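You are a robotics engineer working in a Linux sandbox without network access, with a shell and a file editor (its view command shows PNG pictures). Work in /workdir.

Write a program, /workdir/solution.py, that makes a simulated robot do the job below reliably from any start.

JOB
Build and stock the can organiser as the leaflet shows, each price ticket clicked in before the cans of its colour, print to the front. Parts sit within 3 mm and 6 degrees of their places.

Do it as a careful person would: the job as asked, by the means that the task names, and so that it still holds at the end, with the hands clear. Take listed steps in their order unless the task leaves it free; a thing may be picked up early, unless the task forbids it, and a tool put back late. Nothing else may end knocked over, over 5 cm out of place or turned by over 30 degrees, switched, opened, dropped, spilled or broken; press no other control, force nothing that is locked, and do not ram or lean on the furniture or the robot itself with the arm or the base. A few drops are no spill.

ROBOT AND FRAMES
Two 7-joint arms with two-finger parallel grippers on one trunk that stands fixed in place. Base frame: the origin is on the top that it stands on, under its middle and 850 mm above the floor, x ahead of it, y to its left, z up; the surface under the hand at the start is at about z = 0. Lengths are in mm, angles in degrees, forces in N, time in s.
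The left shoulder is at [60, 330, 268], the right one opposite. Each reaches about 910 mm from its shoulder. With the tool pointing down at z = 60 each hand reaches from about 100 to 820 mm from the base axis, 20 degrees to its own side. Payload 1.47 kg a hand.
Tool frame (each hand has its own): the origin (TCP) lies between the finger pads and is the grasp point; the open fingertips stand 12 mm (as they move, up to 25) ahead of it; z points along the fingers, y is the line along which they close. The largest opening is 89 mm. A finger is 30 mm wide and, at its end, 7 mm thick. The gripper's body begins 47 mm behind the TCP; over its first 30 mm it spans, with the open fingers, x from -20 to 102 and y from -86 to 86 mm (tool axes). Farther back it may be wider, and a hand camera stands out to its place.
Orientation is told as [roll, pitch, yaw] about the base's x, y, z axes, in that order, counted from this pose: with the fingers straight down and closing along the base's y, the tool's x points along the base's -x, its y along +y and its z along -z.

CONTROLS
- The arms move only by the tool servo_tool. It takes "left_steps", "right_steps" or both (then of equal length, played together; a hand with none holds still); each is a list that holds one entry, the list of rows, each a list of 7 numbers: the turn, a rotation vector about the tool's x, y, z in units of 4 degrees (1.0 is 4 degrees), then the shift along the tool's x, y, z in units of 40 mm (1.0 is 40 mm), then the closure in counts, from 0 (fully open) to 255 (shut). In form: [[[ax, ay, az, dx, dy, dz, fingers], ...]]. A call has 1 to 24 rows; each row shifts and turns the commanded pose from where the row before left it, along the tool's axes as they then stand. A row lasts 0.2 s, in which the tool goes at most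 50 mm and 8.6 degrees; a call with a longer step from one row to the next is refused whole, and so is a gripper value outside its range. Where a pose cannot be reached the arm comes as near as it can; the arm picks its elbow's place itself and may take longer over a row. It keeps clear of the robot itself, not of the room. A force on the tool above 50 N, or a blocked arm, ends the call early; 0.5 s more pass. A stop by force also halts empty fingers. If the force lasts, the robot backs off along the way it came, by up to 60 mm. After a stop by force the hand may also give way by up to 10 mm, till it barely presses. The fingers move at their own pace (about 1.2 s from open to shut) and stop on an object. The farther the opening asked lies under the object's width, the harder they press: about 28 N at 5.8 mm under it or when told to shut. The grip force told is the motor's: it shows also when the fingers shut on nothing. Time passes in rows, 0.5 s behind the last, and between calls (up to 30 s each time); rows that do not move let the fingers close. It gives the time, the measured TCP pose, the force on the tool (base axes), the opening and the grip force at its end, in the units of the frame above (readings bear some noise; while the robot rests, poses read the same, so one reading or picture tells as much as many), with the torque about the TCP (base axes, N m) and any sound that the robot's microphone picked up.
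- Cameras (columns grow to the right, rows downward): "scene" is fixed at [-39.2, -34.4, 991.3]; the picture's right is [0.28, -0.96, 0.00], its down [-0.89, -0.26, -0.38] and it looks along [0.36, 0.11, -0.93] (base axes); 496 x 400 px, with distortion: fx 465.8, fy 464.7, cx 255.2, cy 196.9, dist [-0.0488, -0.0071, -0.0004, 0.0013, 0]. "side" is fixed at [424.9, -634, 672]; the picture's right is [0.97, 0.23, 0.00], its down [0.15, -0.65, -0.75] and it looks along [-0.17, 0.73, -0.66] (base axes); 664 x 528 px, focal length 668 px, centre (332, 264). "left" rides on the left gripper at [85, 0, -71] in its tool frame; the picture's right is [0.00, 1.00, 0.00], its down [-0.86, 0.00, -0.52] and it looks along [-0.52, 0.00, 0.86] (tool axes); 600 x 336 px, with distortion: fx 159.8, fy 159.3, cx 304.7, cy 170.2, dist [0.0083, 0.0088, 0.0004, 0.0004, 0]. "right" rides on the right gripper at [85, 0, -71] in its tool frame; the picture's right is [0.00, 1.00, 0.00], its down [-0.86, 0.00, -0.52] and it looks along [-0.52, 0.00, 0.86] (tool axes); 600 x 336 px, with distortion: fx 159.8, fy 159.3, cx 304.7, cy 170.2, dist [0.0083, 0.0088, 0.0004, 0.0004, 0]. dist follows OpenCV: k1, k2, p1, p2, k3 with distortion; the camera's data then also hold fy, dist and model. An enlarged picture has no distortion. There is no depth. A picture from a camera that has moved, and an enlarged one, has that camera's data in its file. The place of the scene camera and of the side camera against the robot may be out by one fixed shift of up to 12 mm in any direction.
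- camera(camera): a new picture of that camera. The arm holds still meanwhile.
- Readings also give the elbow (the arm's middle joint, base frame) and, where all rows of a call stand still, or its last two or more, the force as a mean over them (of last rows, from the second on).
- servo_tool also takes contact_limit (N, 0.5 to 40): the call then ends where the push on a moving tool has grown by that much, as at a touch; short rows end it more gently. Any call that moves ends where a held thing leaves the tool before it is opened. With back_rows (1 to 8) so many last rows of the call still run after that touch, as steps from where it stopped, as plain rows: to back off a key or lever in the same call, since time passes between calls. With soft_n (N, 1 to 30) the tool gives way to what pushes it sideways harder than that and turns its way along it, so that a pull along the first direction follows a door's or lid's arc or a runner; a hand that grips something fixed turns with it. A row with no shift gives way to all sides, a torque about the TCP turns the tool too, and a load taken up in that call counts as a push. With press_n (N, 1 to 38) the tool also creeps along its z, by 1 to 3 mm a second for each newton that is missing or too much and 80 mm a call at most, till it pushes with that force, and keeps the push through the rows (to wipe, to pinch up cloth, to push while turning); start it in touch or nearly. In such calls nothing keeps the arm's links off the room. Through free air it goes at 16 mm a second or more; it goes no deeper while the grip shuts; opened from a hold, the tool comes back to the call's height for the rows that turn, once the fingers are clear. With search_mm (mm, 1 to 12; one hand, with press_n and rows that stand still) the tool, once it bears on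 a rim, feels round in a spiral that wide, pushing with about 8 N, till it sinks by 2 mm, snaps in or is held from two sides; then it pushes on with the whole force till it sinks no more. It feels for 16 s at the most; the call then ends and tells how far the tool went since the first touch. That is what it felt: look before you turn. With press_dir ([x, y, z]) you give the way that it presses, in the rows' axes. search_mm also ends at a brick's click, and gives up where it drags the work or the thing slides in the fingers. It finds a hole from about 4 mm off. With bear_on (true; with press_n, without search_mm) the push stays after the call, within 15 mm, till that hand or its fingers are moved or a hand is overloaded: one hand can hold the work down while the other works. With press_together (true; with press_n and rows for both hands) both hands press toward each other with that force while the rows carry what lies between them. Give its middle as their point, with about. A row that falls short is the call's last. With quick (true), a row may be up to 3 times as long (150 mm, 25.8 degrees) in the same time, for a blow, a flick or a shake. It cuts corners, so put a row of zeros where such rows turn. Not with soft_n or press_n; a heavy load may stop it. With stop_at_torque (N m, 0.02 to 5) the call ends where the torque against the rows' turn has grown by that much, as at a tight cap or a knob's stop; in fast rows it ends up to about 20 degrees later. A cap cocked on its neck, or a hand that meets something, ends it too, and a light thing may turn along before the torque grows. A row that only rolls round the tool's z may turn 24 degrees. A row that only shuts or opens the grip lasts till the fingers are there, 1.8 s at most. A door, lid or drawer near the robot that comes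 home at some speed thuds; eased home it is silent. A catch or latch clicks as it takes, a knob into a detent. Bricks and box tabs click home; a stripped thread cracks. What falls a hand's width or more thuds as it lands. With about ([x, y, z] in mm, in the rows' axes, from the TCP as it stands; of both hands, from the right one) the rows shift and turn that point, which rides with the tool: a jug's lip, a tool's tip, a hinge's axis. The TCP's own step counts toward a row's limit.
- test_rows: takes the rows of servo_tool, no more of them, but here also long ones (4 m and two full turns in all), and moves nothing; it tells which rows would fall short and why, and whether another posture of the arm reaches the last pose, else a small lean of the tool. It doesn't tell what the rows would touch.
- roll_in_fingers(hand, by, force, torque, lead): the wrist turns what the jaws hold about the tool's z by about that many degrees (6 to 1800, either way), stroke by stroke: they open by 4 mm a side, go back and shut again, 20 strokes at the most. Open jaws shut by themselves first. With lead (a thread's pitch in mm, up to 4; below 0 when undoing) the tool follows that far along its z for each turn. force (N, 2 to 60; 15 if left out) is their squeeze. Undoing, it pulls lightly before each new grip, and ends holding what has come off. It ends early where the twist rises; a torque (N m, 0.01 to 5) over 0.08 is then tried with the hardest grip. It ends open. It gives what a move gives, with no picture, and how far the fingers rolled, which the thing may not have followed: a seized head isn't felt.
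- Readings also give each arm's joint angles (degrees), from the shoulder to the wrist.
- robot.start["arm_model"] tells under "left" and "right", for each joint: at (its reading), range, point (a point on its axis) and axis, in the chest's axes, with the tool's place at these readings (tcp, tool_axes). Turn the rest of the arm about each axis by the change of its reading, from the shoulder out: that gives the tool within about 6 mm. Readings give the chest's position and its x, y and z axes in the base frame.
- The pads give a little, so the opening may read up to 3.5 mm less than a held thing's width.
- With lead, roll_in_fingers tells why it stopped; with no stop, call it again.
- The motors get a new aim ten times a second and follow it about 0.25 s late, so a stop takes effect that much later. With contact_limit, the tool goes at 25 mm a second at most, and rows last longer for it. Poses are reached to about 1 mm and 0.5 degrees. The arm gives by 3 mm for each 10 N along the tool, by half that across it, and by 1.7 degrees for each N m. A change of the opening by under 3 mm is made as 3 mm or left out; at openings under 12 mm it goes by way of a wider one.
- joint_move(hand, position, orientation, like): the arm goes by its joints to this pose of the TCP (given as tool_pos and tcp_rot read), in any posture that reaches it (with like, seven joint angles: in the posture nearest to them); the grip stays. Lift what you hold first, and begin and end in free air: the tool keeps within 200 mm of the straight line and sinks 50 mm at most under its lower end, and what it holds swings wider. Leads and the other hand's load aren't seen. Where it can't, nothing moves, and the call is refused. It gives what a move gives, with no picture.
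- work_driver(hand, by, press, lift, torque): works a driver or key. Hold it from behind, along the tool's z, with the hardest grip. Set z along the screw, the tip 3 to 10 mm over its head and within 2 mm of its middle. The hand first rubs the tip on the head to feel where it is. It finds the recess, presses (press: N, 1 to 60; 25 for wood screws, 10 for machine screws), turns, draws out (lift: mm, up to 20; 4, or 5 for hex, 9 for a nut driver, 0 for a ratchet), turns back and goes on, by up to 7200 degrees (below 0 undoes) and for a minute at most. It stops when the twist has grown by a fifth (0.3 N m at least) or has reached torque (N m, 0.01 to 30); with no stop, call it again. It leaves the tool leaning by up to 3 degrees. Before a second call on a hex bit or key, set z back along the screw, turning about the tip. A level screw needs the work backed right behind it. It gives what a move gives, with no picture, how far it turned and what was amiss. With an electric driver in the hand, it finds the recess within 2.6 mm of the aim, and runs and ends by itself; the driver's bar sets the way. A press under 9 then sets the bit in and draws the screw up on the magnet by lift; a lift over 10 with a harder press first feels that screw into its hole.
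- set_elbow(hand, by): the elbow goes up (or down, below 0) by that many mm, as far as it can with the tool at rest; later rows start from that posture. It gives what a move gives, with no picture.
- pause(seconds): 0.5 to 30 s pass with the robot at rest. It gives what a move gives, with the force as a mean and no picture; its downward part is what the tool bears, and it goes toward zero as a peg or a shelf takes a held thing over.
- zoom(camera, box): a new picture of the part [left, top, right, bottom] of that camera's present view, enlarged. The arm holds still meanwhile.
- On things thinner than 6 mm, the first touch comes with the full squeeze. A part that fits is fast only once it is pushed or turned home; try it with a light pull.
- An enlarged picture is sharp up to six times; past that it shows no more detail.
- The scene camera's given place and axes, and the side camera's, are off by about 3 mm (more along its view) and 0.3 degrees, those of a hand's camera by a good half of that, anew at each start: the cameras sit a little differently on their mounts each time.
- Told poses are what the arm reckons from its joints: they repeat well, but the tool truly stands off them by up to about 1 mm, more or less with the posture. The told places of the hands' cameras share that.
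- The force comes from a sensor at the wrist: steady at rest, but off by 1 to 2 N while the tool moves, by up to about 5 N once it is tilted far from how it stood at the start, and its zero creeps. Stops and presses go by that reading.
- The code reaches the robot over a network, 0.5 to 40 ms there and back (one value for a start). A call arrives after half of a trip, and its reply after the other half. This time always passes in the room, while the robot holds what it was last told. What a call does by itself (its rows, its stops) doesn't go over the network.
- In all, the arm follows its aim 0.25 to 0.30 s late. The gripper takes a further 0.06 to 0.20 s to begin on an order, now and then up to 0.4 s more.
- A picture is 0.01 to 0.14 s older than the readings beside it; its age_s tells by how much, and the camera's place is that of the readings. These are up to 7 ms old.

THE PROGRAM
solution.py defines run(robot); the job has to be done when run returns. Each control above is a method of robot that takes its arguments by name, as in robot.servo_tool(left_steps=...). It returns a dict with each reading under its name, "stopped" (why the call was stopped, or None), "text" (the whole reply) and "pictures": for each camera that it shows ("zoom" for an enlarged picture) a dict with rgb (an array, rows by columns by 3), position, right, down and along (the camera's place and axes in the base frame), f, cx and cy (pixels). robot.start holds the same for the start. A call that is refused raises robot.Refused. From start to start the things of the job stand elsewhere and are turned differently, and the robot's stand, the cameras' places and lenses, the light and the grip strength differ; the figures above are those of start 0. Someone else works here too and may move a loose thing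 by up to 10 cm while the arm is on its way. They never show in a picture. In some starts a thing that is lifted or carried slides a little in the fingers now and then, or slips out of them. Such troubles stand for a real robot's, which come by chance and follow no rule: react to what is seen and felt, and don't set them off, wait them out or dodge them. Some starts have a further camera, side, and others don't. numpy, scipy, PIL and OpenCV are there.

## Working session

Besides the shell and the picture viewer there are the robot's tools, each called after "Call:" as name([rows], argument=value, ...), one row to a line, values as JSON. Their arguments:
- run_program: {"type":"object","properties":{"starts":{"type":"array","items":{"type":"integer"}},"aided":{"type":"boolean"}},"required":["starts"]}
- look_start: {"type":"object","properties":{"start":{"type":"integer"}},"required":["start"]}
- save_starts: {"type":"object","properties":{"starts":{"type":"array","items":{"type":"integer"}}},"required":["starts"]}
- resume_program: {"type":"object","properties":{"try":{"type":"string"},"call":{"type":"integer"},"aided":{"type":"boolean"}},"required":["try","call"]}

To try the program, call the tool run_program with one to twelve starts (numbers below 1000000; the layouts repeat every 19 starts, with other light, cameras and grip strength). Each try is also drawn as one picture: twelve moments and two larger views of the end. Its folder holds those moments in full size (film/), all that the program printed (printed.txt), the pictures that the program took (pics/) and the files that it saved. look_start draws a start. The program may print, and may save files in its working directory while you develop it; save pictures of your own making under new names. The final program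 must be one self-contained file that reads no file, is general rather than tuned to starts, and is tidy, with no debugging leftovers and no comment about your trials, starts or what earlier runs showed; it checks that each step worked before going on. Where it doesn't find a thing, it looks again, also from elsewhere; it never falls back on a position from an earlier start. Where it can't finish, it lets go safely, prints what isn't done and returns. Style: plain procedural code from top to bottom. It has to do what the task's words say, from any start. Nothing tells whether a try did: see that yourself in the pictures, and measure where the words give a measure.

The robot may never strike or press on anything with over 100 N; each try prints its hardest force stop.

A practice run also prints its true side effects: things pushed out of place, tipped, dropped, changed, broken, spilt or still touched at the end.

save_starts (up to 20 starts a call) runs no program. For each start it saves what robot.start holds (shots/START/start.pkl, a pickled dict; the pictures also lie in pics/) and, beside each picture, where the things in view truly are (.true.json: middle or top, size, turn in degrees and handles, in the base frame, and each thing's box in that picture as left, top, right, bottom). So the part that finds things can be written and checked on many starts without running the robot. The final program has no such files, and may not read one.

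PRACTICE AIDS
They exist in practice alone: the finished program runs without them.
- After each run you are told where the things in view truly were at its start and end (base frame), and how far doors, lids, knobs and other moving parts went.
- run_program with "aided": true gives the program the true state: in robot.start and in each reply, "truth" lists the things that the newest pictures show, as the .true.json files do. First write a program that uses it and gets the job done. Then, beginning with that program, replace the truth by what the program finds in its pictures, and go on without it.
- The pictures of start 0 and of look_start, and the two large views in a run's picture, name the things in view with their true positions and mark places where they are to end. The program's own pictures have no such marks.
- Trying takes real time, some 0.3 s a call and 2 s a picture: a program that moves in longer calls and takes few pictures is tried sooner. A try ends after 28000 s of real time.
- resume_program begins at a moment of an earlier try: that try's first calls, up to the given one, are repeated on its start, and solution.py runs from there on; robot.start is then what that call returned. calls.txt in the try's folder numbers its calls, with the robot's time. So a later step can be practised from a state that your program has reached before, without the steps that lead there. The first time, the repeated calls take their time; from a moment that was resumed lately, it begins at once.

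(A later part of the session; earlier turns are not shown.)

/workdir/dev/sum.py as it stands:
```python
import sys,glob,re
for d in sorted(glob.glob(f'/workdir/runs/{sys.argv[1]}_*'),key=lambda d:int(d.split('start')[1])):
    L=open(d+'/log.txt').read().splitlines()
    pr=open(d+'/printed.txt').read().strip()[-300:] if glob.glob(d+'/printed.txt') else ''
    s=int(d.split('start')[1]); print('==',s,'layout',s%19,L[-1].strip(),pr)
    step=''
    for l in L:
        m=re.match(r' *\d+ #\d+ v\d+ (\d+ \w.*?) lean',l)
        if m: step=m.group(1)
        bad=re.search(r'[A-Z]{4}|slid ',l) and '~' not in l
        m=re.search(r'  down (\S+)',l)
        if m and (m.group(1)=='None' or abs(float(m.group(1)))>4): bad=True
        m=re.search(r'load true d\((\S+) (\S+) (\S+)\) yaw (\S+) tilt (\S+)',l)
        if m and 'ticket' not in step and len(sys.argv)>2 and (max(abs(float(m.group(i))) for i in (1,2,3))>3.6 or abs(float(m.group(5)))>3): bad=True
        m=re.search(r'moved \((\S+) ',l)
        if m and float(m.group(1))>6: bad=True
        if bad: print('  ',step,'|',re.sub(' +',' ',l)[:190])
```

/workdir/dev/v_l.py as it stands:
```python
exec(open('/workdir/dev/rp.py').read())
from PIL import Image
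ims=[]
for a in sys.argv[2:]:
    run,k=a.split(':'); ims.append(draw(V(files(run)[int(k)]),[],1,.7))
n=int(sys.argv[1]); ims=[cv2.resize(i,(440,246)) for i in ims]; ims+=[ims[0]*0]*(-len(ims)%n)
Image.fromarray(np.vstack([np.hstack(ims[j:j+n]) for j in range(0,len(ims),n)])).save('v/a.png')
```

Call:
run_program(starts=[380,381,382,383,384,385,386,387,388,389,390,391])

```text
start 380: the program ran to its end; ended at 718 s after 498 calls; force stops 0; side effects: none; picture: runs/042_start380/film.png
truly, at the start (base frame, mm): organiser base middle [287.0, 57.0, 9.0], turned -89.0 degrees; lane divider middle [355.0, 391.0, 39.0], turned 0.0 degrees; lane divider middle [355.0, 335.0, 39.0], turned 0.0 degrees; lane divider middle [355.0, 279.0, 39.0], turned 0.0 degrees; lane divider middle [355.0, 223.0, 39.0], turned 0.0 degrees; low stop middle [205.0, 379.0, 31.0], turned -90.0 degrees; low stop middle [205.0, 307.0, 31.0], turned -90.0 degrees; low stop middle [205.0, 235.0, 31.0], turned -90.0 degrees; tall stop middle [250.0, 379.0, 49.0], turned -90.0 degrees; tall stop middle [250.0, 307.0, 49.0], turned -90.0 degrees; tall stop middle [250.0, 235.0, 49.0], turned -90.0 degrees; stout can middle [285.0, -274.0, 72.0], turned 4.0 degrees; stout can middle [375.0, -124.0, 72.0], turned -21.0 degrees; pale ale can middle [276.0, -130.0, 72.0], turned 29.0 degrees; pale ale can middle [380.0, -196.0, 72.0], turned 4.0 degrees; pilsner can middle [280.0, -202.0, 72.0], turned 54.0 degrees
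truly, at the end (base frame, mm): organiser base middle [287.0, 57.0, 9.0], turned -89.0 degrees; lane divider middle [296.0, -42.0, 41.0], turned -179.0 degrees; lane divider middle [295.0, 25.0, 41.0], turned 1.0 degrees; lane divider middle [295.0, 91.0, 41.0], turned -179.0 degrees; lane divider middle [293.0, 157.0, 41.0], turned 1.0 degrees; low stop middle [233.0, -9.0, 33.0], turned 90.0 degrees; low stop middle [232.0, 57.0, 33.0], turned -89.0 degrees; low stop middle [232.0, 123.0, 33.0], turned -89.0 degrees; tall stop middle [348.0, 58.0, 51.0], turned -89.0 degrees; tall stop middle [349.0, -8.0, 51.0], turned -90.0 degrees; tall stop middle [348.0, 124.0, 51.0], turned -90.0 degrees; stout can middle [318.0, 124.0, 74.0], turned -1.0 degrees; stout can middle [263.0, 123.0, 74.0], turned -3.0 degrees; pale ale can middle [263.0, 58.0, 74.0], turned -2.0 degrees; pale ale can middle [318.0, 58.0, 74.0], turned 1.0 degrees; pilsner can middle [263.0, -9.0, 74.0], turned -3.0 degrees
Stopped: no hand can bring a black ticket to its place
Not in place: black ticket

start 381: the program ran to its end; ended at 954 s after 623 calls; force stops 0; side effects: none; picture: runs/042_start381/film.png
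truly, at the start (base frame, mm): organiser base middle [266.0, 48.0, 9.0], turned -94.0 degrees; lane divider middle [347.0, 390.0, 39.0], turned -3.0 degrees; lane divider middle [344.0, 334.0, 39.0], turned -3.0 degrees; lane divider middle [341.0, 278.0, 39.0], turned -3.0 degrees; lane divider middle [338.0, 222.0, 39.0], turned -3.0 degrees; low stop middle [197.0, 386.0, 31.0], turned -93.0 degrees; low stop middle [193.0, 314.0, 31.0], turned -93.0 degrees; low stop middle [189.0, 242.0, 31.0], turned -93.0 degrees; tall stop middle [242.0, 384.0, 49.0], turned -93.0 degrees; tall stop middle [238.0, 312.0, 49.0], turned -93.0 degrees; tall stop middle [234.0, 240.0, 49.0], turned -93.0 degrees; stout can middle [274.0, -273.0, 72.0], turned 0.0 degrees; stout can middle [382.0, -121.0, 72.0], turned -96.0 degrees; pale ale can middle [273.0, -129.0, 72.0], turned 25.0 degrees; pale ale can middle [373.0, -201.0, 72.0], turned 0.0 degrees; pilsner can middle [273.0, -201.0, 72.0], turned 50.0 degrees
truly, at the end (base frame, mm): organiser base middle [266.0, 48.0, 9.0], turned -94.0 degrees; lane divider middle [267.0, -52.0, 41.0], turned 176.0 degrees; lane divider middle [272.0, 14.0, 41.0], turned 176.0 degrees; lane divider middle [277.0, 80.0, 41.0], turned -4.0 degrees; lane divider middle [281.0, 146.0, 41.0], turned -4.0 degrees; low stop middle [217.0, 118.0, 33.0], turned -94.0 degrees; low stop middle [208.0, -14.0, 33.0], turned 86.0 degrees; low stop middle [212.0, 52.0, 33.0], turned -94.0 degrees; tall stop middle [328.0, 44.0, 51.0], turned -94.0 degrees; tall stop middle [323.0, -22.0, 51.0], turned -94.0 degrees; tall stop middle [333.0, 110.0, 51.0], turned -94.0 degrees; stout can middle [304.0, 111.0, 74.0], turned -7.0 degrees; stout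 can middle [247.0, 115.0, 74.0], turned -1.0 degrees; pale ale can middle [243.0, 50.0, 74.0], turned -5.0 degrees; pale ale can middle [298.0, 46.0, 74.0], turned -4.0 degrees; pilsner can middle [237.0, -18.0, 74.0], turned -5.0 degrees
The organiser is built and stocked.

start 382: the program ran to its end; ended at 783 s after 534 calls; force stops 0; side effects: none; picture: runs/042_start382/film.png
truly, at the start (base frame, mm): organiser base middle [252.0, 72.0, 9.0], turned 175.0 degrees; lane divider middle [354.0, 394.0, 39.0], turned 3.0 degrees; lane divider middle [357.0, 338.0, 39.0], turned 3.0 degrees; lane divider middle [360.0, 282.0, 39.0], turned 3.0 degrees; lane divider middle [363.0, 226.0, 39.0], turned 3.0 degrees; low stop middle [205.0, 375.0, 31.0], turned -87.0 degrees; low stop middle [209.0, 303.0, 31.0], turned -87.0 degrees; low stop middle [212.0, 231.0, 31.0], turned -87.0 degrees; tall stop middle [250.0, 377.0, 49.0], turned -87.0 degrees; tall stop middle [253.0, 305.0, 49.0], turned -87.0 degrees; tall stop middle [257.0, 233.0, 49.0], turned -87.0 degrees; stout can middle [280.0, -279.0, 72.0], turned 0.0 degrees; stout can middle [380.0, -135.0, 72.0], turned -25.0 degrees; pale ale can middle [280.0, -135.0, 72.0], turned 25.0 degrees; pale ale can middle [380.0, -207.0, 72.0], turned 0.0 degrees; pilsner can middle [280.0, -207.0, 72.0], turned 50.0 degrees
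truly, at the end (base frame, mm): organiser base middle [252.0, 72.0, 9.0], turned 175.0 degrees; lane divider middle [153.0, 72.0, 41.0], turned -95.0 degrees; lane divider middle [219.0, 67.0, 41.0], turned -95.0 degrees; lane divider middle [285.0, 61.0, 41.0], turned 85.0 degrees; lane divider middle [351.0, 56.0, 41.0], turned 85.0 degrees; low stop middle [191.0, 131.0, 33.0], turned -5.0 degrees; low stop middle [257.0, 126.0, 33.0], turned 175.0 degrees; low stop middle [323.0, 121.0, 33.0], turned 175.0 degrees; tall stop middle [247.0, 11.0, 51.0], turned -5.0 degrees; tall stop middle [181.0, 16.0, 51.0], turned -5.0 degrees; tall stop middle [313.0, 5.0, 51.0], turned 175.0 degrees; stout can middle [315.0, 35.0, 74.0], turned -95.0 degrees; stout can middle [321.0, 91.0, 74.0], turned -98.0 degrees; pale ale can middle [255.0, 95.0, 74.0], turned -98.0 degrees; pale ale can middle [250.0, 40.0, 74.0], turned -96.0 degrees; pilsner can middle [188.0, 101.0, 74.0], turned -94.0 degrees
Stopped: no hand can bring a black ticket to its place
Not in place: black ticket

start 383: the program ran to its end; ended at 720 s after 532 calls; force stops 0; side effects: none; picture: runs/042_start383/film.png
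truly, at the start (base frame, mm): organiser base middle [284.0, 253.0, 9.0], turned -88.0 degrees; lane divider middle [335.0, 597.0, 39.0], turned 4.0 degrees; lane divider middle [339.0, 541.0, 39.0], turned 4.0 degrees; lane divider middle [343.0, 485.0, 39.0], turned 4.0 degrees; lane divider middle [347.0, 429.0, 39.0], turned 4.0 degrees; low stop middle [187.0, 574.0, 31.0], turned -86.0 degrees; low stop middle [192.0, 502.0, 31.0], turned -86.0 degrees; low stop middle [197.0, 430.0, 31.0], turned -86.0 degrees; tall stop middle [232.0, 577.0, 49.0], turned -86.0 degrees; tall stop middle [237.0, 505.0, 49.0], turned -86.0 degrees; tall stop middle [242.0, 434.0, 49.0], turned -86.0 degrees; stout can middle [280.0, -79.0, 72.0], turned 0.0 degrees; stout can middle [380.0, 65.0, 72.0], turned -25.0 degrees; pale ale can middle [280.0, 65.0, 72.0], turned 25.0 degrees; pale ale can middle [380.0, -7.0, 72.0], turned 0.0 degrees; pilsner can middle [280.0, -7.0, 72.0], turned 50.0 degrees
truly, at the end (base frame, mm): organiser base middle [330.0, 253.0, 9.0], turned -88.0 degrees; lane divider middle [341.0, 154.0, 41.0], turned -178.0 degrees; lane divider middle [339.0, 220.0, 41.0], turned 2.0 degrees; lane divider middle [336.0, 286.0, 41.0], turned -178.0 degrees; lane divider middle [333.0, 352.0, 41.0], turned 2.0 degrees; low stop middle [279.0, 185.0, 33.0], turned -88.0 degrees; low stop middle [276.0, 250.0, 33.0], turned 92.0 degrees; low stop middle [273.0, 316.0, 33.0], turned 92.0 degrees; tall stop middle [392.0, 255.0, 51.0], turned -88.0 degrees; tall stop middle [395.0, 189.0, 51.0], turned -88.0 degrees; tall stop middle [389.0, 321.0, 51.0], turned -88.0 degrees; stout can middle [360.0, 320.0, 74.0], turned -2.0 degrees; stout can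 middle [304.0, 317.0, 74.0], turned 2.0 degrees; pale ale can middle [307.0, 251.0, 74.0], turned 4.0 degrees; pale ale can middle [362.0, 255.0, 74.0], turned 7.0 degrees; pilsner can middle [310.0, 185.0, 74.0], turned 1.0 degrees
The organiser is built and stocked.

start 384: the program ran to its end; ended at 665 s after 507 calls; force stops 0; side effects: none; picture: runs/042_start384/film.png
truly, at the start (base frame, mm): organiser base middle [259.0, 265.0, 9.0], turned -88.0 degrees; lane divider middle [355.0, 591.0, 39.0], turned 0.0 degrees; lane divider middle [355.0, 535.0, 39.0], turned 0.0 degrees; lane divider middle [355.0, 479.0, 39.0], turned 0.0 degrees; lane divider middle [355.0, 423.0, 39.0], turned 0.0 degrees; low stop middle [205.0, 579.0, 31.0], turned -90.0 degrees; low stop middle [205.0, 507.0, 31.0], turned -90.0 degrees; low stop middle [205.0, 435.0, 31.0], turned -90.0 degrees; tall stop middle [250.0, 579.0, 49.0], turned -90.0 degrees; tall stop middle [250.0, 507.0, 49.0], turned -90.0 degrees; tall stop middle [250.0, 435.0, 49.0], turned -90.0 degrees; stout can middle [280.0, -79.0, 72.0], turned 0.0 degrees; stout can middle [364.0, 76.0, 72.0], turned -8.0 degrees; pale ale can middle [280.0, 65.0, 72.0], turned 25.0 degrees; pale ale can middle [380.0, -7.0, 72.0], turned 0.0 degrees; pilsner can middle [280.0, -7.0, 72.0], turned 50.0 degrees
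truly, at the end (base frame, mm): organiser base middle [331.0, 264.0, 9.0], turned -88.0 degrees; lane divider middle [343.0, 165.0, 41.0], turned -178.0 degrees; lane divider middle [341.0, 231.0, 41.0], turned -178.0 degrees; lane divider middle [338.0, 297.0, 41.0], turned -178.0 degrees; lane divider middle [336.0, 363.0, 41.0], turned 2.0 degrees; low stop middle [279.0, 196.0, 33.0], turned -88.0 degrees; low stop middle [277.0, 262.0, 33.0], turned -88.0 degrees; low stop middle [275.0, 328.0, 33.0], turned -88.0 degrees; tall stop middle [393.0, 265.0, 51.0], turned -88.0 degrees; tall stop middle [395.0, 200.0, 51.0], turned -88.0 degrees; tall stop middle [391.0, 331.0, 51.0], turned -88.0 degrees; stout can middle [361.0, 329.0, 74.0], turned 3.0 degrees; stout can middle [306.0, 329.0, 74.0], turned 4.0 degrees; pale ale can middle [307.0, 262.0, 74.0], turned 1.0 degrees; pale ale can middle [364.0, 264.0, 74.0], turned 4.0 degrees; pilsner can middle [309.0, 198.0, 74.0], turned -2.0 degrees
The organiser is built and stocked.

start 385: the program ran to its end; ended at 738 s after 550 calls; force stops 0; side effects: none; picture: runs/042_start385/film.png
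truly, at the start (base frame, mm): organiser base middle [240.0, 96.0, 9.0], turned -84.0 degrees; lane divider middle [409.0, 444.0, 39.0], turned -3.0 degrees; lane divider middle [406.0, 388.0, 39.0], turned -3.0 degrees; lane divider middle [403.0, 332.0, 39.0], turned -3.0 degrees; lane divider middle [400.0, 276.0, 39.0], turned -3.0 degrees; low stop middle [259.0, 440.0, 31.0], turned -93.0 degrees; low stop middle [255.0, 368.0, 31.0], turned -93.0 degrees; low stop middle [251.0, 296.0, 31.0], turned -93.0 degrees; tall stop middle [304.0, 438.0, 49.0], turned -93.0 degrees; tall stop middle [300.0, 366.0, 49.0], turned -93.0 degrees; tall stop middle [296.0, 294.0, 49.0], turned -93.0 degrees; stout can middle [330.0, -229.0, 72.0], turned 0.0 degrees; stout can middle [430.0, -85.0, 72.0], turned -25.0 degrees; pale ale can middle [330.0, -85.0, 72.0], turned 25.0 degrees; pale ale can middle [430.0, -157.0, 72.0], turned 0.0 degrees; pilsner can middle [330.0, -157.0, 72.0], turned 50.0 degrees
truly, at the end (base frame, mm): organiser base middle [240.0, 96.0, 9.0], turned -84.0 degrees; lane divider middle [259.0, -2.0, 41.0], turned -174.0 degrees; lane divider middle [252.0, 64.0, 41.0], turned -174.0 degrees; lane divider middle [245.0, 129.0, 41.0], turned -174.0 degrees; lane divider middle [238.0, 195.0, 41.0], turned 6.0 degrees; low stop middle [194.0, 24.0, 33.0], turned -84.0 degrees; low stop middle [186.0, 91.0, 33.0], turned -84.0 degrees; low stop middle [180.0, 156.0, 33.0], turned -84.0 degrees; tall stop middle [302.0, 102.0, 51.0], turned -84.0 degrees; tall stop middle [309.0, 36.0, 51.0], turned -84.0 degrees; tall stop middle [295.0, 168.0, 51.0], turned -84.0 degrees; stout can middle [265.0, 165.0, 74.0], turned 5.0 degrees; stout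 can middle [211.0, 159.0, 74.0], turned 3.0 degrees; pale ale can middle [218.0, 92.0, 74.0], turned 6.0 degrees; pale ale can middle [271.0, 99.0, 74.0], turned 5.0 degrees; pilsner can middle [224.0, 26.0, 74.0], turned 9.0 degrees
The organiser is built and stocked.

start 386: the program ran to its end; ended at 385 s after 286 calls; force stops 0; side effects: none; picture: runs/042_start386/film.png
truly, at the start (base frame, mm): organiser base middle [330.0, 260.0, 9.0], turned -94.0 degrees; lane divider middle [416.0, 600.0, 39.0], turned -3.0 degrees; lane divider middle [413.0, 544.0, 39.0], turned -3.0 degrees; lane divider middle [410.0, 488.0, 39.0], turned -3.0 degrees; lane divider middle [407.0, 432.0, 39.0], turned -3.0 degrees; low stop middle [266.0, 596.0, 31.0], turned -93.0 degrees; low stop middle [262.0, 524.0, 31.0], turned -93.0 degrees; low stop middle [258.0, 452.0, 31.0], turned -93.0 degrees; tall stop middle [311.0, 594.0, 49.0], turned -93.0 degrees; tall stop middle [307.0, 522.0, 49.0], turned -93.0 degrees; tall stop middle [303.0, 450.0, 49.0], turned -93.0 degrees; stout can middle [329.0, -74.0, 72.0], turned 3.0 degrees; stout can middle [420.0, 75.0, 72.0], turned -22.0 degrees; pale ale can middle [320.0, 69.0, 72.0], turned 28.0 degrees; pale ale can middle [424.0, 4.0, 72.0], turned 3.0 degrees; pilsner can middle [324.0, -2.0, 72.0], turned 53.0 degrees
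truly, at the end (base frame, mm): organiser base middle [330.0, 260.0, 9.0], turned -94.0 degrees; lane divider middle [331.0, 160.0, 41.0], turned -4.0 degrees; lane divider middle [335.0, 224.0, 41.0], turned 176.0 degrees; lane divider middle [488.0, 182.0, 2.0], turned -75.0 degrees; lane divider middle [341.0, 292.0, 41.0], turned -4.0 degrees; low stop middle [272.0, 197.0, 33.0], turned -94.0 degrees; low stop middle [276.0, 263.0, 33.0], turned -94.0 degrees; low stop middle [281.0, 330.0, 33.0], turned -94.0 degrees; tall stop middle [392.0, 255.0, 51.0], turned -94.0 degrees; tall stop middle [387.0, 189.0, 51.0], turned -94.0 degrees; tall stop middle [397.0, 321.0, 51.0], turned -94.0 degrees; stout can middle [329.0, -74.0, 72.0], turned 3.0 degrees; stout can middle [420.0, 75.0, 72.0], turned -22.0 degrees; pale ale can middle [320.0, 69.0, 72.0], turned 28.0 degrees; pale ale can middle [424.0, 4.0, 72.0], turned 3.0 degrees; pilsner can middle [324.0, -2.0, 72.0], turned 53.0 degrees
Stopped: no hand can bring a white divider to its place
Not in place: white divider, orange can, blue can, black can, orange can, blue can, black can, blue ticket, orange ticket, black ticket

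start 387: the program ran to its end; ended at 655 s after 482 calls; force stops 0; side effects: none; picture: runs/042_start387/film.png
truly, at the start (base frame, mm): organiser base middle [316.0, 103.0, 9.0], turned -87.0 degrees; lane divider middle [358.0, 447.0, 39.0], turned 2.0 degrees; lane divider middle [360.0, 391.0, 39.0], turned 2.0 degrees; lane divider middle [362.0, 335.0, 39.0], turned 2.0 degrees; lane divider middle [365.0, 279.0, 39.0], turned 2.0 degrees; low stop middle [208.0, 429.0, 31.0], turned -88.0 degrees; low stop middle [211.0, 357.0, 31.0], turned -88.0 degrees; low stop middle [214.0, 285.0, 31.0], turned -88.0 degrees; tall stop middle [253.0, 431.0, 49.0], turned -88.0 degrees; tall stop middle [256.0, 359.0, 49.0], turned -88.0 degrees; tall stop middle [259.0, 287.0, 49.0], turned -88.0 degrees; stout can middle [280.0, -229.0, 72.0], turned 0.0 degrees; stout can middle [370.0, -77.0, 72.0], turned 81.0 degrees; pale ale can middle [272.0, -69.0, 72.0], turned -31.0 degrees; pale ale can middle [380.0, -157.0, 72.0], turned 0.0 degrees; pilsner can middle [280.0, -157.0, 72.0], turned 50.0 degrees
truly, at the end (base frame, mm): organiser base middle [316.0, 103.0, 9.0], turned -87.0 degrees; lane divider middle [328.0, 4.0, 41.0], turned -177.0 degrees; lane divider middle [326.0, 70.0, 41.0], turned 3.0 degrees; lane divider middle [322.0, 136.0, 41.0], turned -177.0 degrees; lane divider middle [319.0, 202.0, 41.0], turned 3.0 degrees; low stop middle [265.0, 35.0, 33.0], turned 93.0 degrees; low stop middle [262.0, 100.0, 33.0], turned -87.0 degrees; low stop middle [258.0, 166.0, 33.0], turned -87.0 degrees; tall stop middle [378.0, 106.0, 51.0], turned -87.0 degrees; tall stop middle [381.0, 40.0, 51.0], turned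 -87.0 degrees; tall stop middle [374.0, 172.0, 51.0], turned -87.0 degrees; stout can middle [343.0, 170.0, 74.0], turned 2.0 degrees; stout can middle [288.0, 167.0, 74.0], turned 2.0 degrees; pale ale can middle [292.0, 101.0, 74.0], turned 2.0 degrees; pale ale can middle [348.0, 104.0, 74.0], turned 3.0 degrees; pilsner can middle [295.0, 36.0, 74.0], turned 3.0 degrees
The organiser is built and stocked.

start 388: the program ran to its end; ended at 680 s after 504 calls; force stops 0; side effects: none; picture: runs/042_start388/film.png
truly, at the start (base frame, mm): organiser base middle [256.0, 259.0, 9.0], turned -87.0 degrees; lane divider middle [355.0, 591.0, 39.0], turned 0.0 degrees; lane divider middle [355.0, 535.0, 39.0], turned 0.0 degrees; lane divider middle [355.0, 479.0, 39.0], turned 0.0 degrees; lane divider middle [355.0, 423.0, 39.0], turned 0.0 degrees; low stop middle [205.0, 579.0, 31.0], turned -90.0 degrees; low stop middle [205.0, 507.0, 31.0], turned -90.0 degrees; low stop middle [205.0, 435.0, 31.0], turned -90.0 degrees; tall stop middle [250.0, 579.0, 49.0], turned -90.0 degrees; tall stop middle [250.0, 507.0, 49.0], turned -90.0 degrees; tall stop middle [250.0, 435.0, 49.0], turned -90.0 degrees; stout can middle [280.0, -79.0, 72.0], turned 0.0 degrees; stout can middle [380.0, 65.0, 72.0], turned -25.0 degrees; pale ale can middle [267.0, 82.0, 72.0], turned -157.0 degrees; pale ale can middle [380.0, -7.0, 72.0], turned 0.0 degrees; pilsner can middle [280.0, -7.0, 72.0], turned 50.0 degrees
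truly, at the end (base frame, mm): organiser base middle [348.0, 260.0, 9.0], turned -88.0 degrees; lane divider middle [360.0, 161.0, 41.0], turned -178.0 degrees; lane divider middle [358.0, 227.0, 41.0], turned -178.0 degrees; lane divider middle [355.0, 293.0, 41.0], turned -178.0 degrees; lane divider middle [352.0, 359.0, 41.0], turned 2.0 degrees; low stop middle [297.0, 192.0, 33.0], turned -88.0 degrees; low stop middle [294.0, 258.0, 33.0], turned -88.0 degrees; low stop middle [292.0, 323.0, 33.0], turned -88.0 degrees; tall stop middle [411.0, 262.0, 51.0], turned -88.0 degrees; tall stop middle [413.0, 196.0, 51.0], turned -88.0 degrees; tall stop middle [408.0, 328.0, 51.0], turned -88.0 degrees; stout can middle [377.0, 326.0, 74.0], turned 2.0 degrees; stout can middle [323.0, 324.0, 74.0], turned 1.0 degrees; pale ale can middle [325.0, 259.0, 74.0], turned 1.0 degrees; pale ale can middle [381.0, 261.0, 74.0], turned 3.0 degrees; pilsner can middle [328.0, 193.0, 74.0], turned 4.0 degrees
The organiser is built and stocked.

start 389: the program ran to its end; ended at 749 s after 503 calls; force stops 0; side effects: none; picture: runs/042_start389/film.png
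truly, at the start (base frame, mm): organiser base middle [266.0, 151.0, 9.0], turned -93.0 degrees; lane divider middle [351.0, 487.0, 39.0], turned -5.0 degrees; lane divider middle [346.0, 431.0, 39.0], turned -5.0 degrees; lane divider middle [341.0, 375.0, 39.0], turned -5.0 degrees; lane divider middle [335.0, 319.0, 39.0], turned -5.0 degrees; low stop middle [201.0, 489.0, 31.0], turned -95.0 degrees; low stop middle [194.0, 417.0, 31.0], turned -95.0 degrees; low stop middle [187.0, 346.0, 31.0], turned -95.0 degrees; tall stop middle [246.0, 485.0, 49.0], turned -95.0 degrees; tall stop middle [239.0, 413.0, 49.0], turned -95.0 degrees; tall stop middle [232.0, 341.0, 49.0], turned -95.0 degrees; stout can middle [280.0, -179.0, 72.0], turned 0.0 degrees; stout can middle [370.0, -26.0, 72.0], turned -90.0 degrees; pale ale can middle [280.0, -35.0, 72.0], turned 25.0 degrees; pale ale can middle [380.0, -107.0, 72.0], turned 0.0 degrees; pilsner can middle [280.0, -107.0, 72.0], turned 50.0 degrees
truly, at the end (base frame, mm): organiser base middle [266.0, 151.0, 9.0], turned -93.0 degrees; lane divider middle [269.0, 53.0, 41.0], turned 177.0 degrees; lane divider middle [273.0, 118.0, 41.0], turned 177.0 degrees; lane divider middle [276.0, 184.0, 41.0], turned -3.0 degrees; lane divider middle [280.0, 250.0, 41.0], turned -3.0 degrees; low stop middle [209.0, 88.0, 33.0], turned 87.0 degrees; low stop middle [213.0, 155.0, 33.0], turned -93.0 degrees; low stop middle [216.0, 221.0, 33.0], turned -93.0 degrees; tall stop middle [329.0, 149.0, 51.0], turned -93.0 degrees; tall stop middle [325.0, 82.0, 51.0], turned -93.0 degrees; tall stop middle [332.0, 215.0, 51.0], turned -93.0 degrees; stout can middle [301.0, 216.0, 74.0], turned -4.0 degrees;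 stout can middle [247.0, 220.0, 74.0], turned -5.0 degrees; pale ale can middle [243.0, 153.0, 74.0], turned -1.0 degrees; pale ale can middle [298.0, 151.0, 74.0], turned -6.0 degrees; pilsner can middle [240.0, 88.0, 74.0], turned -3.0 degrees
The organiser is built and stocked.

start 390: the program ran to its end; ended at 680 s after 497 calls; force stops 0; side effects: none; picture: runs/042_start390/film.png
truly, at the start (base frame, mm): organiser base middle [292.0, 208.0, 9.0], turned -93.0 degrees; lane divider middle [355.0, 541.0, 39.0], turned 0.0 degrees; lane divider middle [355.0, 485.0, 39.0], turned 0.0 degrees; lane divider middle [355.0, 429.0, 39.0], turned 0.0 degrees; lane divider middle [355.0, 373.0, 39.0], turned 0.0 degrees; low stop middle [205.0, 529.0, 31.0], turned -90.0 degrees; low stop middle [205.0, 457.0, 31.0], turned -90.0 degrees; low stop middle [205.0, 385.0, 31.0], turned -90.0 degrees; tall stop middle [250.0, 529.0, 49.0], turned -90.0 degrees; tall stop middle [250.0, 457.0, 49.0], turned -90.0 degrees; tall stop middle [250.0, 385.0, 49.0], turned -90.0 degrees; stout can middle [292.0, -123.0, 72.0], turned 2.0 degrees; stout can middle [387.0, 25.0, 72.0], turned -23.0 degrees; pale ale can middle [287.0, 21.0, 72.0], turned 27.0 degrees; pale ale can middle [389.0, -47.0, 72.0], turned 2.0 degrees; pilsner can middle [290.0, -51.0, 72.0], turned 52.0 degrees
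truly, at the end (base frame, mm): organiser base middle [312.0, 209.0, 9.0], turned -92.0 degrees; lane divider middle [316.0, 109.0, 41.0], turned 178.0 degrees; lane divider middle [319.0, 175.0, 41.0], turned 178.0 degrees; lane divider middle [321.0, 241.0, 41.0], turned 178.0 degrees; lane divider middle [324.0, 307.0, 41.0], turned -2.0 degrees; low stop middle [256.0, 145.0, 33.0], turned -92.0 degrees; low stop middle [259.0, 210.0, 33.0], turned 88.0 degrees; low stop middle [261.0, 276.0, 33.0], turned 88.0 degrees; tall stop middle [375.0, 207.0, 51.0], turned -92.0 degrees; tall stop middle [372.0, 140.0, 51.0], turned -92.0 degrees; tall stop middle [377.0, 272.0, 51.0], turned -92.0 degrees; stout can middle [346.0, 272.0, 74.0], turned 0.0 degrees; stout can middle [292.0, 275.0, 74.0], turned -3.0 degrees; pale ale can middle [289.0, 209.0, 74.0], turned 0.0 degrees; pale ale can middle [344.0, 207.0, 74.0], turned -2.0 degrees; pilsner can middle [286.0, 144.0, 74.0], turned -4.0 degrees
The organiser is built and stocked.

start 391: the program ran to its end; ended at 644 s after 460 calls; force stops 0; side effects: none; picture: runs/042_start391/film.png
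truly, at the start (base frame, mm): organiser base middle [326.0, 107.0, 9.0], turned -93.0 degrees; lane divider middle [390.0, 439.0, 39.0], turned -1.0 degrees; lane divider middle [389.0, 383.0, 39.0], turned -1.0 degrees; lane divider middle [388.0, 327.0, 39.0], turned -1.0 degrees; lane divider middle [386.0, 271.0, 39.0], turned -1.0 degrees; low stop middle [240.0, 431.0, 31.0], turned -91.0 degrees; low stop middle [238.0, 359.0, 31.0], turned -91.0 degrees; low stop middle [237.0, 287.0, 31.0], turned -91.0 degrees; tall stop middle [285.0, 430.0, 49.0], turned -91.0 degrees; tall stop middle [283.0, 358.0, 49.0], turned -91.0 degrees; tall stop middle [282.0, 286.0, 49.0], turned -91.0 degrees; stout can middle [330.0, -226.0, 72.0], turned -1.0 degrees; stout can middle [434.0, -85.0, 72.0], turned -26.0 degrees; pale ale can middle [334.0, -82.0, 72.0], turned 24.0 degrees; pale ale can middle [432.0, -157.0, 72.0], turned -1.0 degrees; pilsner can middle [332.0, -154.0, 72.0], turned 49.0 degrees
truly, at the end (base frame, mm): organiser base middle [326.0, 107.0, 9.0], turned -93.0 degrees; lane divider middle [329.0, 7.0, 41.0], turned -3.0 degrees; lane divider middle [333.0, 73.0, 41.0], turned 177.0 degrees; lane divider middle [337.0, 139.0, 41.0], turned 177.0 degrees; lane divider middle [341.0, 205.0, 41.0], turned -3.0 degrees; low stop middle [269.0, 44.0, 33.0], turned 86.0 degrees; low stop middle [272.0, 110.0, 33.0], turned -94.0 degrees; low stop middle [276.0, 176.0, 33.0], turned -94.0 degrees; tall stop middle [389.0, 103.0, 51.0], turned -93.0 degrees; tall stop middle [385.0, 37.0, 51.0], turned -93.0 degrees; tall stop middle [393.0, 168.0, 51.0], turned -93.0 degrees; stout can middle [362.0, 170.0, 74.0], turned -2.0 degrees;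 stout can middle [307.0, 174.0, 74.0], turned -3.0 degrees; pale ale can middle [302.0, 108.0, 74.0], turned -5.0 degrees; pale ale can middle [358.0, 105.0, 74.0], turned -7.0 degrees; pilsner can middle [299.0, 43.0, 74.0], turned -7.0 degrees
The organiser is built and stocked.
```

```bash
cd /workdir && export OMP_NUM_THREADS=1 OPENBLAS_NUM_THREADS=1 && python3 dev/sum.py 042 | cut -c1-220; for k in 380 382; do echo == $k; grep -aE " (1[6-8]) ticket|TROUBLE|SLIP|slide " runs/042_start$k/log.txt | cut -c1-160; done; echo == 386;  grep -a -A14 -B8 "SLIPPED" runs/042_start386/log.txt | cut -c1-170 | head -50
```

```text
== 380 layout 0 718 #498 v87 end 821.8 Stopped: no hand can bring a black ticket to its place
Not in place: black ticket
   9 divider white left |  329 #259 v51 STOP servo_tool stopped in row 5 (left hand): the held thing left the tool; the commanded pose is now the measured one
   9 divider white left |  329 #259 v51 SLIPPED OUT ()
   13 can orange left |  499 #369 v67 down 6.9 (-0.50 0.70 -2.5) ()
   18 ticket black left |  665 #481 v83 STOP servo_tool stopped in row 7 (left hand): the held thing left the tool; the commanded pose is now the measured one
   18 ticket black left |  665 #481 v83 down 13.7 0 (0.00 0.40 0.30) ()
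   18 ticket black left |  668 #483 v83 SLIPPED OUT ()
   18 ticket black left |  668 #483 v83 LOST ticket black <200.0 -208.1 16.0|-86.5> (206.7 121.4 32.2) ()
   18 ticket black left |  681 #495 v87 TROUBLE Traceback (most recent call last):
   18 ticket black left |  build(cell, len(LEAFLET))
== 381 layout 1 954 #623 v97 end 1063.8 The organiser is built and stocked.
   5 low stop green right |  220 #167 v33 5 low stop green right lean 15 cost 15.8 TIGHT None
   17 ticket orange left |  634 #444 v72 down 9.9 0 (-0.10 0.60 1.2) ()
   17 ticket orange left |  666 #456 v72 down 9.6 5 (-0.60 0.10 0.80) ()
   17 ticket orange left |  697 #468 v72 down 8.4 -5 (-0.80 0.60 0.90) ()
   17 ticket orange left |  730 #480 v72 down 5.8 10 (-0.80 0.70 1.1) ()
   17 ticket orange left |  740 #488 v73 LOST ticket orange <193.6 -130.2 16.0|-89.6> None ()
   17 ticket orange left |  801 #523 v80 NO DELIVERY None
   17 ticket orange left |  825 #537 v80 HANDED OVER True
   17 ticket orange left |  831 #541 v81 NO DELIVERY <191.5 -132.7 16.0|-88.8>
   17 ticket orange right |  851 #553 v83 PRINT FLIPPED
   17 ticket orange right |  854 #556 v84 PRINT FLIPPED
   17 ticket orange right |  857 #559 v85 PRINT FLIPPED
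   17 ticket orange right |  861 #562 v86 PRINT FLIPPED
   17 ticket orange right |  863 #565 v87 PRINT FLIPPED
   17 ticket orange right |  867 #568 v88 PRINT FLIPPED
   17 ticket orange right |  870 #571 v89 PRINT FLIPPED
== 382 layout 2 783 #534 v94 end 890.9 Stopped: no hand can bring a black ticket to its place
Not in place: black ticket
   11 can blue left |  409 #312 v60 RIGHTING 11
   17 ticket orange left |  622 #455 v78 down 9.8 0 (-0.40 0.70 0.50) ()
   18 ticket black left |  679 #491 v82 STOP joint_move stopped (left hand): the held thing left the tool; the commanded pose is now the measured one
   18 ticket black left |  679 #491 v82 HEARD thud
   18 ticket black left |  679 #491 v82 SLIPPED OUT (snap thud)
   18 ticket black left |  679 #491 v82 LOST ticket black <199.7 -206.6 16.0|-90.2> (285.2 -90.7 182.8) (snap thud)
   18 ticket black left |  748 #531 v94 TROUBLE Traceback (most recent call last):
   18 ticket black left |  build(cell, len(LEAFLET))
== 383 layout 3 720 #532 v90 end 808.1 The organiser is built and stocked.
   6 divider white left |  231 #184 v37 down 6.5 0 (0.00 0.80 0.60) ()
   9 divider white left |  325 #255 v48 slid (47.4 -0.20 0.00) (-13.4 -1.0 5.7)
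   9 divider white left |  332 #262 v50 RIGHTING 0
   9 divider white left |  360 #282 v54 RIGHTING 2
   9 divider white left |  379 #296 v56 RIGHTING 1
   10 can orange left |  423 #321 v59 down 6.4 (-0.30 0.20 -1.6) ()
   11 can blue left |  444 #335 v61 STOP servo_tool stopped in row 6 (left hand): the held thing left the tool; the commanded pose is now the measured one
   11 can blue left |  444 #335 v61 SLIPPED OUT ()
   11 can blue left |  472 #355 v64 RIGHTING 11
== 384 layout 4 665 #507 v93 end 748.1 The organiser is built and stocked.
   3 low stop green left |  178 #146 v34 slid (73.7 -1.6 0.00) (-8.6 -0.30 3.0)
   3 low stop green left |  184 #153 v36 RIGHTING 0
   3 low stop green left |  197 #162 v37 RIGHTING 0
   14 can blue left |  516 #393 v73 RIGHTING 14
== 385 layout 5 738 #550 v94 end 823.0 The organiser is built and stocked.
   11 can blue left |  407 #312 v59 RIGHTING 11
   12 can black left |  457 #348 v64 RIGHTING 12
   12 can black left |  474 #363 v66 RIGHTING 12
   16 ticket blue left |  601 #454 v79 down 9.5 0 (-0.20 0.00 0.10) ()
   18 ticket black right |  714 #533 v92 RIGHTING 11
== 386 layout 6 385 #286 v58 end 450.5 Stopped: no hand can bring a white divider to its place
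Not in place: white divider, orange can, blue can, black can, orange can, blue can, black can, blue ticket, orange ticket, black ticket
   3 low stop green left |  156 #130 v29 down 4.9 0 (-0.30 -0.10 0.70) ()
   8 divider white left |  272 #220 v43 STOP servo_tool stopped in row 5 (left hand): the held thing left the tool; the commanded pose is now the measured one
   8 divider white left |  272 #220 v43 SLIPPED OUT ()
   8 divider white left |  275 #224 v44 LOST divider white <410.7 488.1 16.0|-3.2> None ()
   8 divider white left |  316 #251 v51 NO DELIVERY None
   8 divider white left |  324 #254 v51 STOP joint_move stopped (left hand): the held thing left the tool; the commanded pose is now the measured one
   8 divider white left |  324 #254 v51 HEARD thud
   8 divider white left |  324 #254 v51 SLIPPED OUT (thud)
   8 divider white left |  324 #254 v51 LOST divider white <445.1 489.1 18.4|-178.7> (402.0 264.4 229.0) (thud)
   8 divider white left |  370 #283 v58 TROUBLE Traceback (most recent call last):
   8 divider white left |  build(cell, sum(kind in PLATES for kind, *_ in LEAFLET))
== 387 layout 7 655 #482 v83 end 736.1 The organiser is built and stocked.
   4 low stop green right |  192 #160 v35 down 8.7 0 (0.00 -0.90 1.2) ()
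   5 low stop green right |  222 #183 v38 down 6.7 0 (-0.30 -0.30 1.0) ()
   9 divider white left |  334 #265 v49 STOP servo_tool stopped in row 5 (left hand): the held thing left the tool; the commanded pose is now the measured one
   9 divider white left |  334 #265 v49 SLIPPED OUT ()
   16 ticket blue left |  572 #426 v74 down 9.2 0 (0.20 0.10 0.30) ()
== 388 layout 8 680 #504 v95 end 758.4 The organiser is built and stocked.
   1 tall stop red left |  121 #108 v31 RIGHTING 1
   3 low stop green left |  203 #163 v39 slid (70.2 -0.10 -0.40) (-17.0 1.6 10.8)
   9 divider white left |  375 #292 v60 slid (26.8 0.20 0.10) (-11.4 -0.10 6.8)
== 389 layout 9 749 #503 v79 end 843.8 The organiser is built and stocked.
   5 low stop green right |  258 #169 v33 NO DELIVERY None
   5 low stop green right |  280 #181 v33 HANDED OVER True
   5 low stop green right |  284 #183 v33 NO DELIVERY None
   5 low stop green right |  302 #193 v33 HANDED OVER True
   8 divider white left |  404 #263 v43 down 7.6 0 (0.20 -0.80 0.10) ()
== 390 layout 10 680 #497 v85 end 751.4 The organiser is built and stocked.
   9 divider white left |  326 #254 v48 slid (23.6 1.1 -0.50) (-18.6 -2.3 10.5)
   9 divider white left |  344 #271 v53 RIGHTING 2
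   9 divider white left |  363 #285 v55 RIGHTING 1
== 391 layout 11 644 #460 v80 end 706.2 The organiser is built and stocked.
   6 divider white left |  256 #192 v38 down 4.8 0 (0.10 0.10 0.50) ()
   8 divider white left |  304 #226 v43 STOP servo_tool stopped in row 5 (left hand): the held thing left the tool; the commanded pose is now the measured one
   8 divider white left |  304 #226 v43 SLIPPED OUT ()
== 380
 329 #259 v51 SLIPPED OUT ()
 349 #276 v54    slide 0 12.7
 565 #413 v74 16 ticket blue left lean 0 cost 4.5  None
 590 #432 v77 17 ticket orange left lean -10 cost 11.0  <195.6 -135.9 16.0|-86.5>
 618 #447 v78 17 ticket orange left lean 10 cost 15.3  None
 641 #465 v81 18 ticket black left lean 0 cost 14.3  None
 668 #483 v83 SLIPPED OUT ()
 681 #495 v87 TROUBLE Traceback (most recent call last):
== 382
 333 #264 v52    slide 0 14.0
 553 #411 v74 16 ticket blue right lean 0 cost 11.5  None
 589 #436 v77 17 ticket orange left lean -7 cost 14.4  <201.0 -134.5 16.0|-89.9>
 634 #461 v78 17 ticket orange left lean 10 cost 15.9  None
 661 #480 v81 18 ticket black left lean 0 cost 13.9  None
 679 #491 v82 SLIPPED OUT (snap thud)
 748 #531 v94 TROUBLE Traceback (most recent call last):
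== 386
 259 #211 v42   check <0.3 -0.2 0.0|-180.0> 0.34 -0.23
 259 #211 v42 8 divider white left lean 0 cost 4.9  None
 265 #216 v43 ~  carrier (0.20 0.00) 1.0
 265 #216 v43   seen <410.7 488.1 16.0|-3.2> 1.0 (0.05 0.03) 0.02 
 269 #218 v43 ~  reached 0.20 (0.20 0.30 0.70)
 271 #219 v43 ~  grip 4.2 (0.30 0.30 0.80)
 271 #219 v43 ~  grip 4.2 (0.30 0.30 0.80)
 272 #220 v43 STOP servo_tool stopped in row 5 (left hand): the held thing left the tool; the commanded pose is now the measured one
 272 #220 v43 SLIPPED OUT ()
 272 #220 v43 8 divider white left lean 0 cost 2.1  None
 275 #224 v44 ~  carrier (0.19 0.01) 0.49
 275 #224 v44   seen None 0.24 False False 
 275 #224 v44 LOST divider white <410.7 488.1 16.0|-3.2> None ()
 278 #227 v45   carrier (0.37 0.01) 0.99
 292 #239 v49 spotted divider white <445.2 489.3 18.6|-178.8> 0.90 tilt 91.4  (0.90 0.90 0.90 0.90 0.89 0.89 0.88 0.88 0.86 0.67 0.61 0.18 0.17 0.16 0.15 0.13 0.12 0.10 0
 292 #239 v49 8 divider white left lean (fallen 0.00 2 55 10.7 4) cost 51.3  None
 306 #243 v50   seen <445.1 489.1 18.4|-178.7> 0.95 (0.32 0.10) 91.3 
 310 #245 v50   reached -1.6 (-0.10 -0.50 1.9)
 312 #247 v50 ~  grip 54.7 (-0.80 0.40 4.9)
 313 #248 v50 ~  grip 54.7 (-0.10 0.10 4.4)
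 316 #251 v51   in hand (0.85 0.22) 0.83 was  now  90.0 90.1 (0.83 0.72 0.72 0.60 0.46 0.42 0.23 0.07 0.02 0.07 0.03 0.03 0.10)
 316 #251 v51 NO DELIVERY None
 316 #251 v51   hand-over options 48 (29.5 29.5 32.3)
 316 #251 v51   meeting 0.58 <395.8 121.8 293.6|-10.9> (-12.5 -11.8 -5.5 132.8 62.1 101.6 -49.9) (72.2 -13.0 4.1 114.9 -39.5 64.0 -77.4)
 324 #254 v51 STOP joint_move stopped (left hand): the held thing left the tool; the commanded pose is now the measured one
 324 #254 v51 HEARD thud
 324 #254 v51 SLIPPED OUT (thud)
 324 #254 v51 LOST divider white <445.1 489.1 18.4|-178.7> (402.0 264.4 229.0) (thud)
 339 #266 v55 spotted divider white <509.6 188.1 1.6|-74.7> 0.79 tilt 86.3  (0.79 0.79 0.76 0.40 0.25 0.18 0.18 0.17 0.16 0.16 0.15 0.14 0.12 0.12 0.12 0.09 0.79 0.79 0.7
 339 #266 v55 8 divider white left lean 0 cost 3.9  None
 352 #270 v56 ~  carrier (0.29 0.02) 0.91
 352 #270 v56   seen <407.5 432.3 16.0|-3.1> 0.91 (0.04 0.04) 0.04 
 356 #272 v56 ~  reached 0.50 (-0.30 0.30 0.40)
 357 #273 v56 ~  grip 4.2 (-0.30 0.40 0.50)
 357 #273 v56 ~  grip 4.2 (-0.30 0.40 0.50)
 361 #277 v57 ~  base <329.9 259.9 18.0|-4.2> moved (0.64 0.03) 0.82
 361 #277 v57   load 
 366 #279 v57   down -0.20 0 (-0.60 0.00 0.60) ()
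 366 #279 v57 ~  let go (-0.60 0.00 0.60)
 370 #283 v58   seen <340.8 292.5 18.0|-4.2> 1.0 (0.53 0.08) 0.08 
 370 #283 v58   check <0.5 0.2 0.0|-0.0> 0.52 0.17
```

```bash
cd /workdir && export OMP_NUM_THREADS=1 OPENBLAS_NUM_THREADS=1 && for k in 380 382; do grep -a -A12 "LOST ticket" runs/042_start$k/log.txt | grep -av "^  [F~ ]" | cut -c1-190; done; python3 dev/v_l.py 4 042_start380:84 042_start380:85 042_start380:86 042_start380:87 042_start382:91 042_start382:92 042_start382:93 042_start382:94 042_start386:52 042_start386:53 042_start386:54 042_start386:55 >/dev/null
```

```text
 668 #483 v83 LOST ticket black <200.0 -208.1 16.0|-86.5> (206.7 121.4 32.2) ()
 681 #495 v87 spotted ticket black <223.1 9.0 16.0|-89.4> 0.53 tilt 94.1  (0.51 0.46 0.43 0.41 0.40 0.39 0.38 0.37 0.37 0.36 0.34 0.34 0.32 0.31 0.31 0.30 0.29 0.27 0.25 0.25 0.24 0.23 0.23 
 681 #495 v87   drag path pushing ((0 0) (-12 0) (-24 0) (-36 12) (-48 24) (-60 36)) None
 681 #495 v87   drag path pushing ((0 0) (-12 12) (-12 24) (-12 36) (-24 48) (-36 60)) None
 681 #495 v87   drag path pushing ((0 0) (-12 0) (-24 0) (-36 -12) (-48 -24) (-60 -36) (-72 -48)) None
 681 #495 v87   drag path pushing ((0 0) (-12 -12) (-24 -24) (-36 -36) (-48 -48) (-60 -60) (-72 -72)) None
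 681 #495 v87   drag path pushing ((0 0) (-12 0) (-24 0) (-36 0) (-48 0) (-60 0) (-72 -12) (-84 -24)) None
 681 #495 v87   drag path pushing ((0 0) (0 -12) (-12 -24) (-24 -36) (-36 -48) (-48 -60) (-60 -72) (-72 -84)) None
 681 #495 v87   drag path drawing ((0 0) (-12 0) (-24 0) (-36 12) (-48 24) (-60 36)) None
 681 #495 v87   drag path drawing ((0 0) (-12 12) (-12 24) (-12 36) (-24 48) (-36 60)) None
 681 #495 v87   drag path drawing ((0 0) (-12 0) (-24 0) (-36 -12) (-48 -24) (-60 -36) (-72 -48)) None
 681 #495 v87   drag path drawing ((0 0) (-12 -12) (-24 -24) (-36 -36) (-48 -48) (-60 -60) (-72 -72)) None
 681 #495 v87   drag path drawing ((0 0) (-12 0) (-24 0) (-36 0) (-48 0) (-60 0) (-72 -12) (-84 -24)) None
 679 #491 v82 LOST ticket black <199.7 -206.6 16.0|-90.2> (285.2 -90.7 182.8) (snap thud)
 700 #507 v86 spotted ticket black <355.6 -10.6 20.5|84.6> 0.45 tilt 2.7  (0.49 0.45 0.43 0.43 0.41 0.41 0.40 0.40 0.39 0.39 0.38 0.37 0.35 0.35 0.34 0.34 0.33 0.32 0.31 0.30 0.29 0.27 0.27 
 724 #519 v90 spotted ticket black <116.1 -285.6 7.6|90.3> 0.38 tilt 112.5  (0.35 0.34 0.31 0.30 0.28 0.27 0.27 0.27 0.26 0.26 0.26 0.26 0.26 0.25 0.25 0.24 0.24 0.23 0.23 0.23 0.23 0.22 0.2
 748 #531 v94 spotted ticket black <357.8 16.3 20.3|84.8> 0.69 tilt 6.6  (0.60 0.60 0.58 0.53 0.49 0.41 0.35 0.34 0.32 0.31 0.31 0.31 0.31 0.31 0.28 0.28 0.27 0.26 0.26 0.26 0.25 0.25 0.24 0
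 748 #531 v94 TROUBLE Traceback (most recent call last):
```

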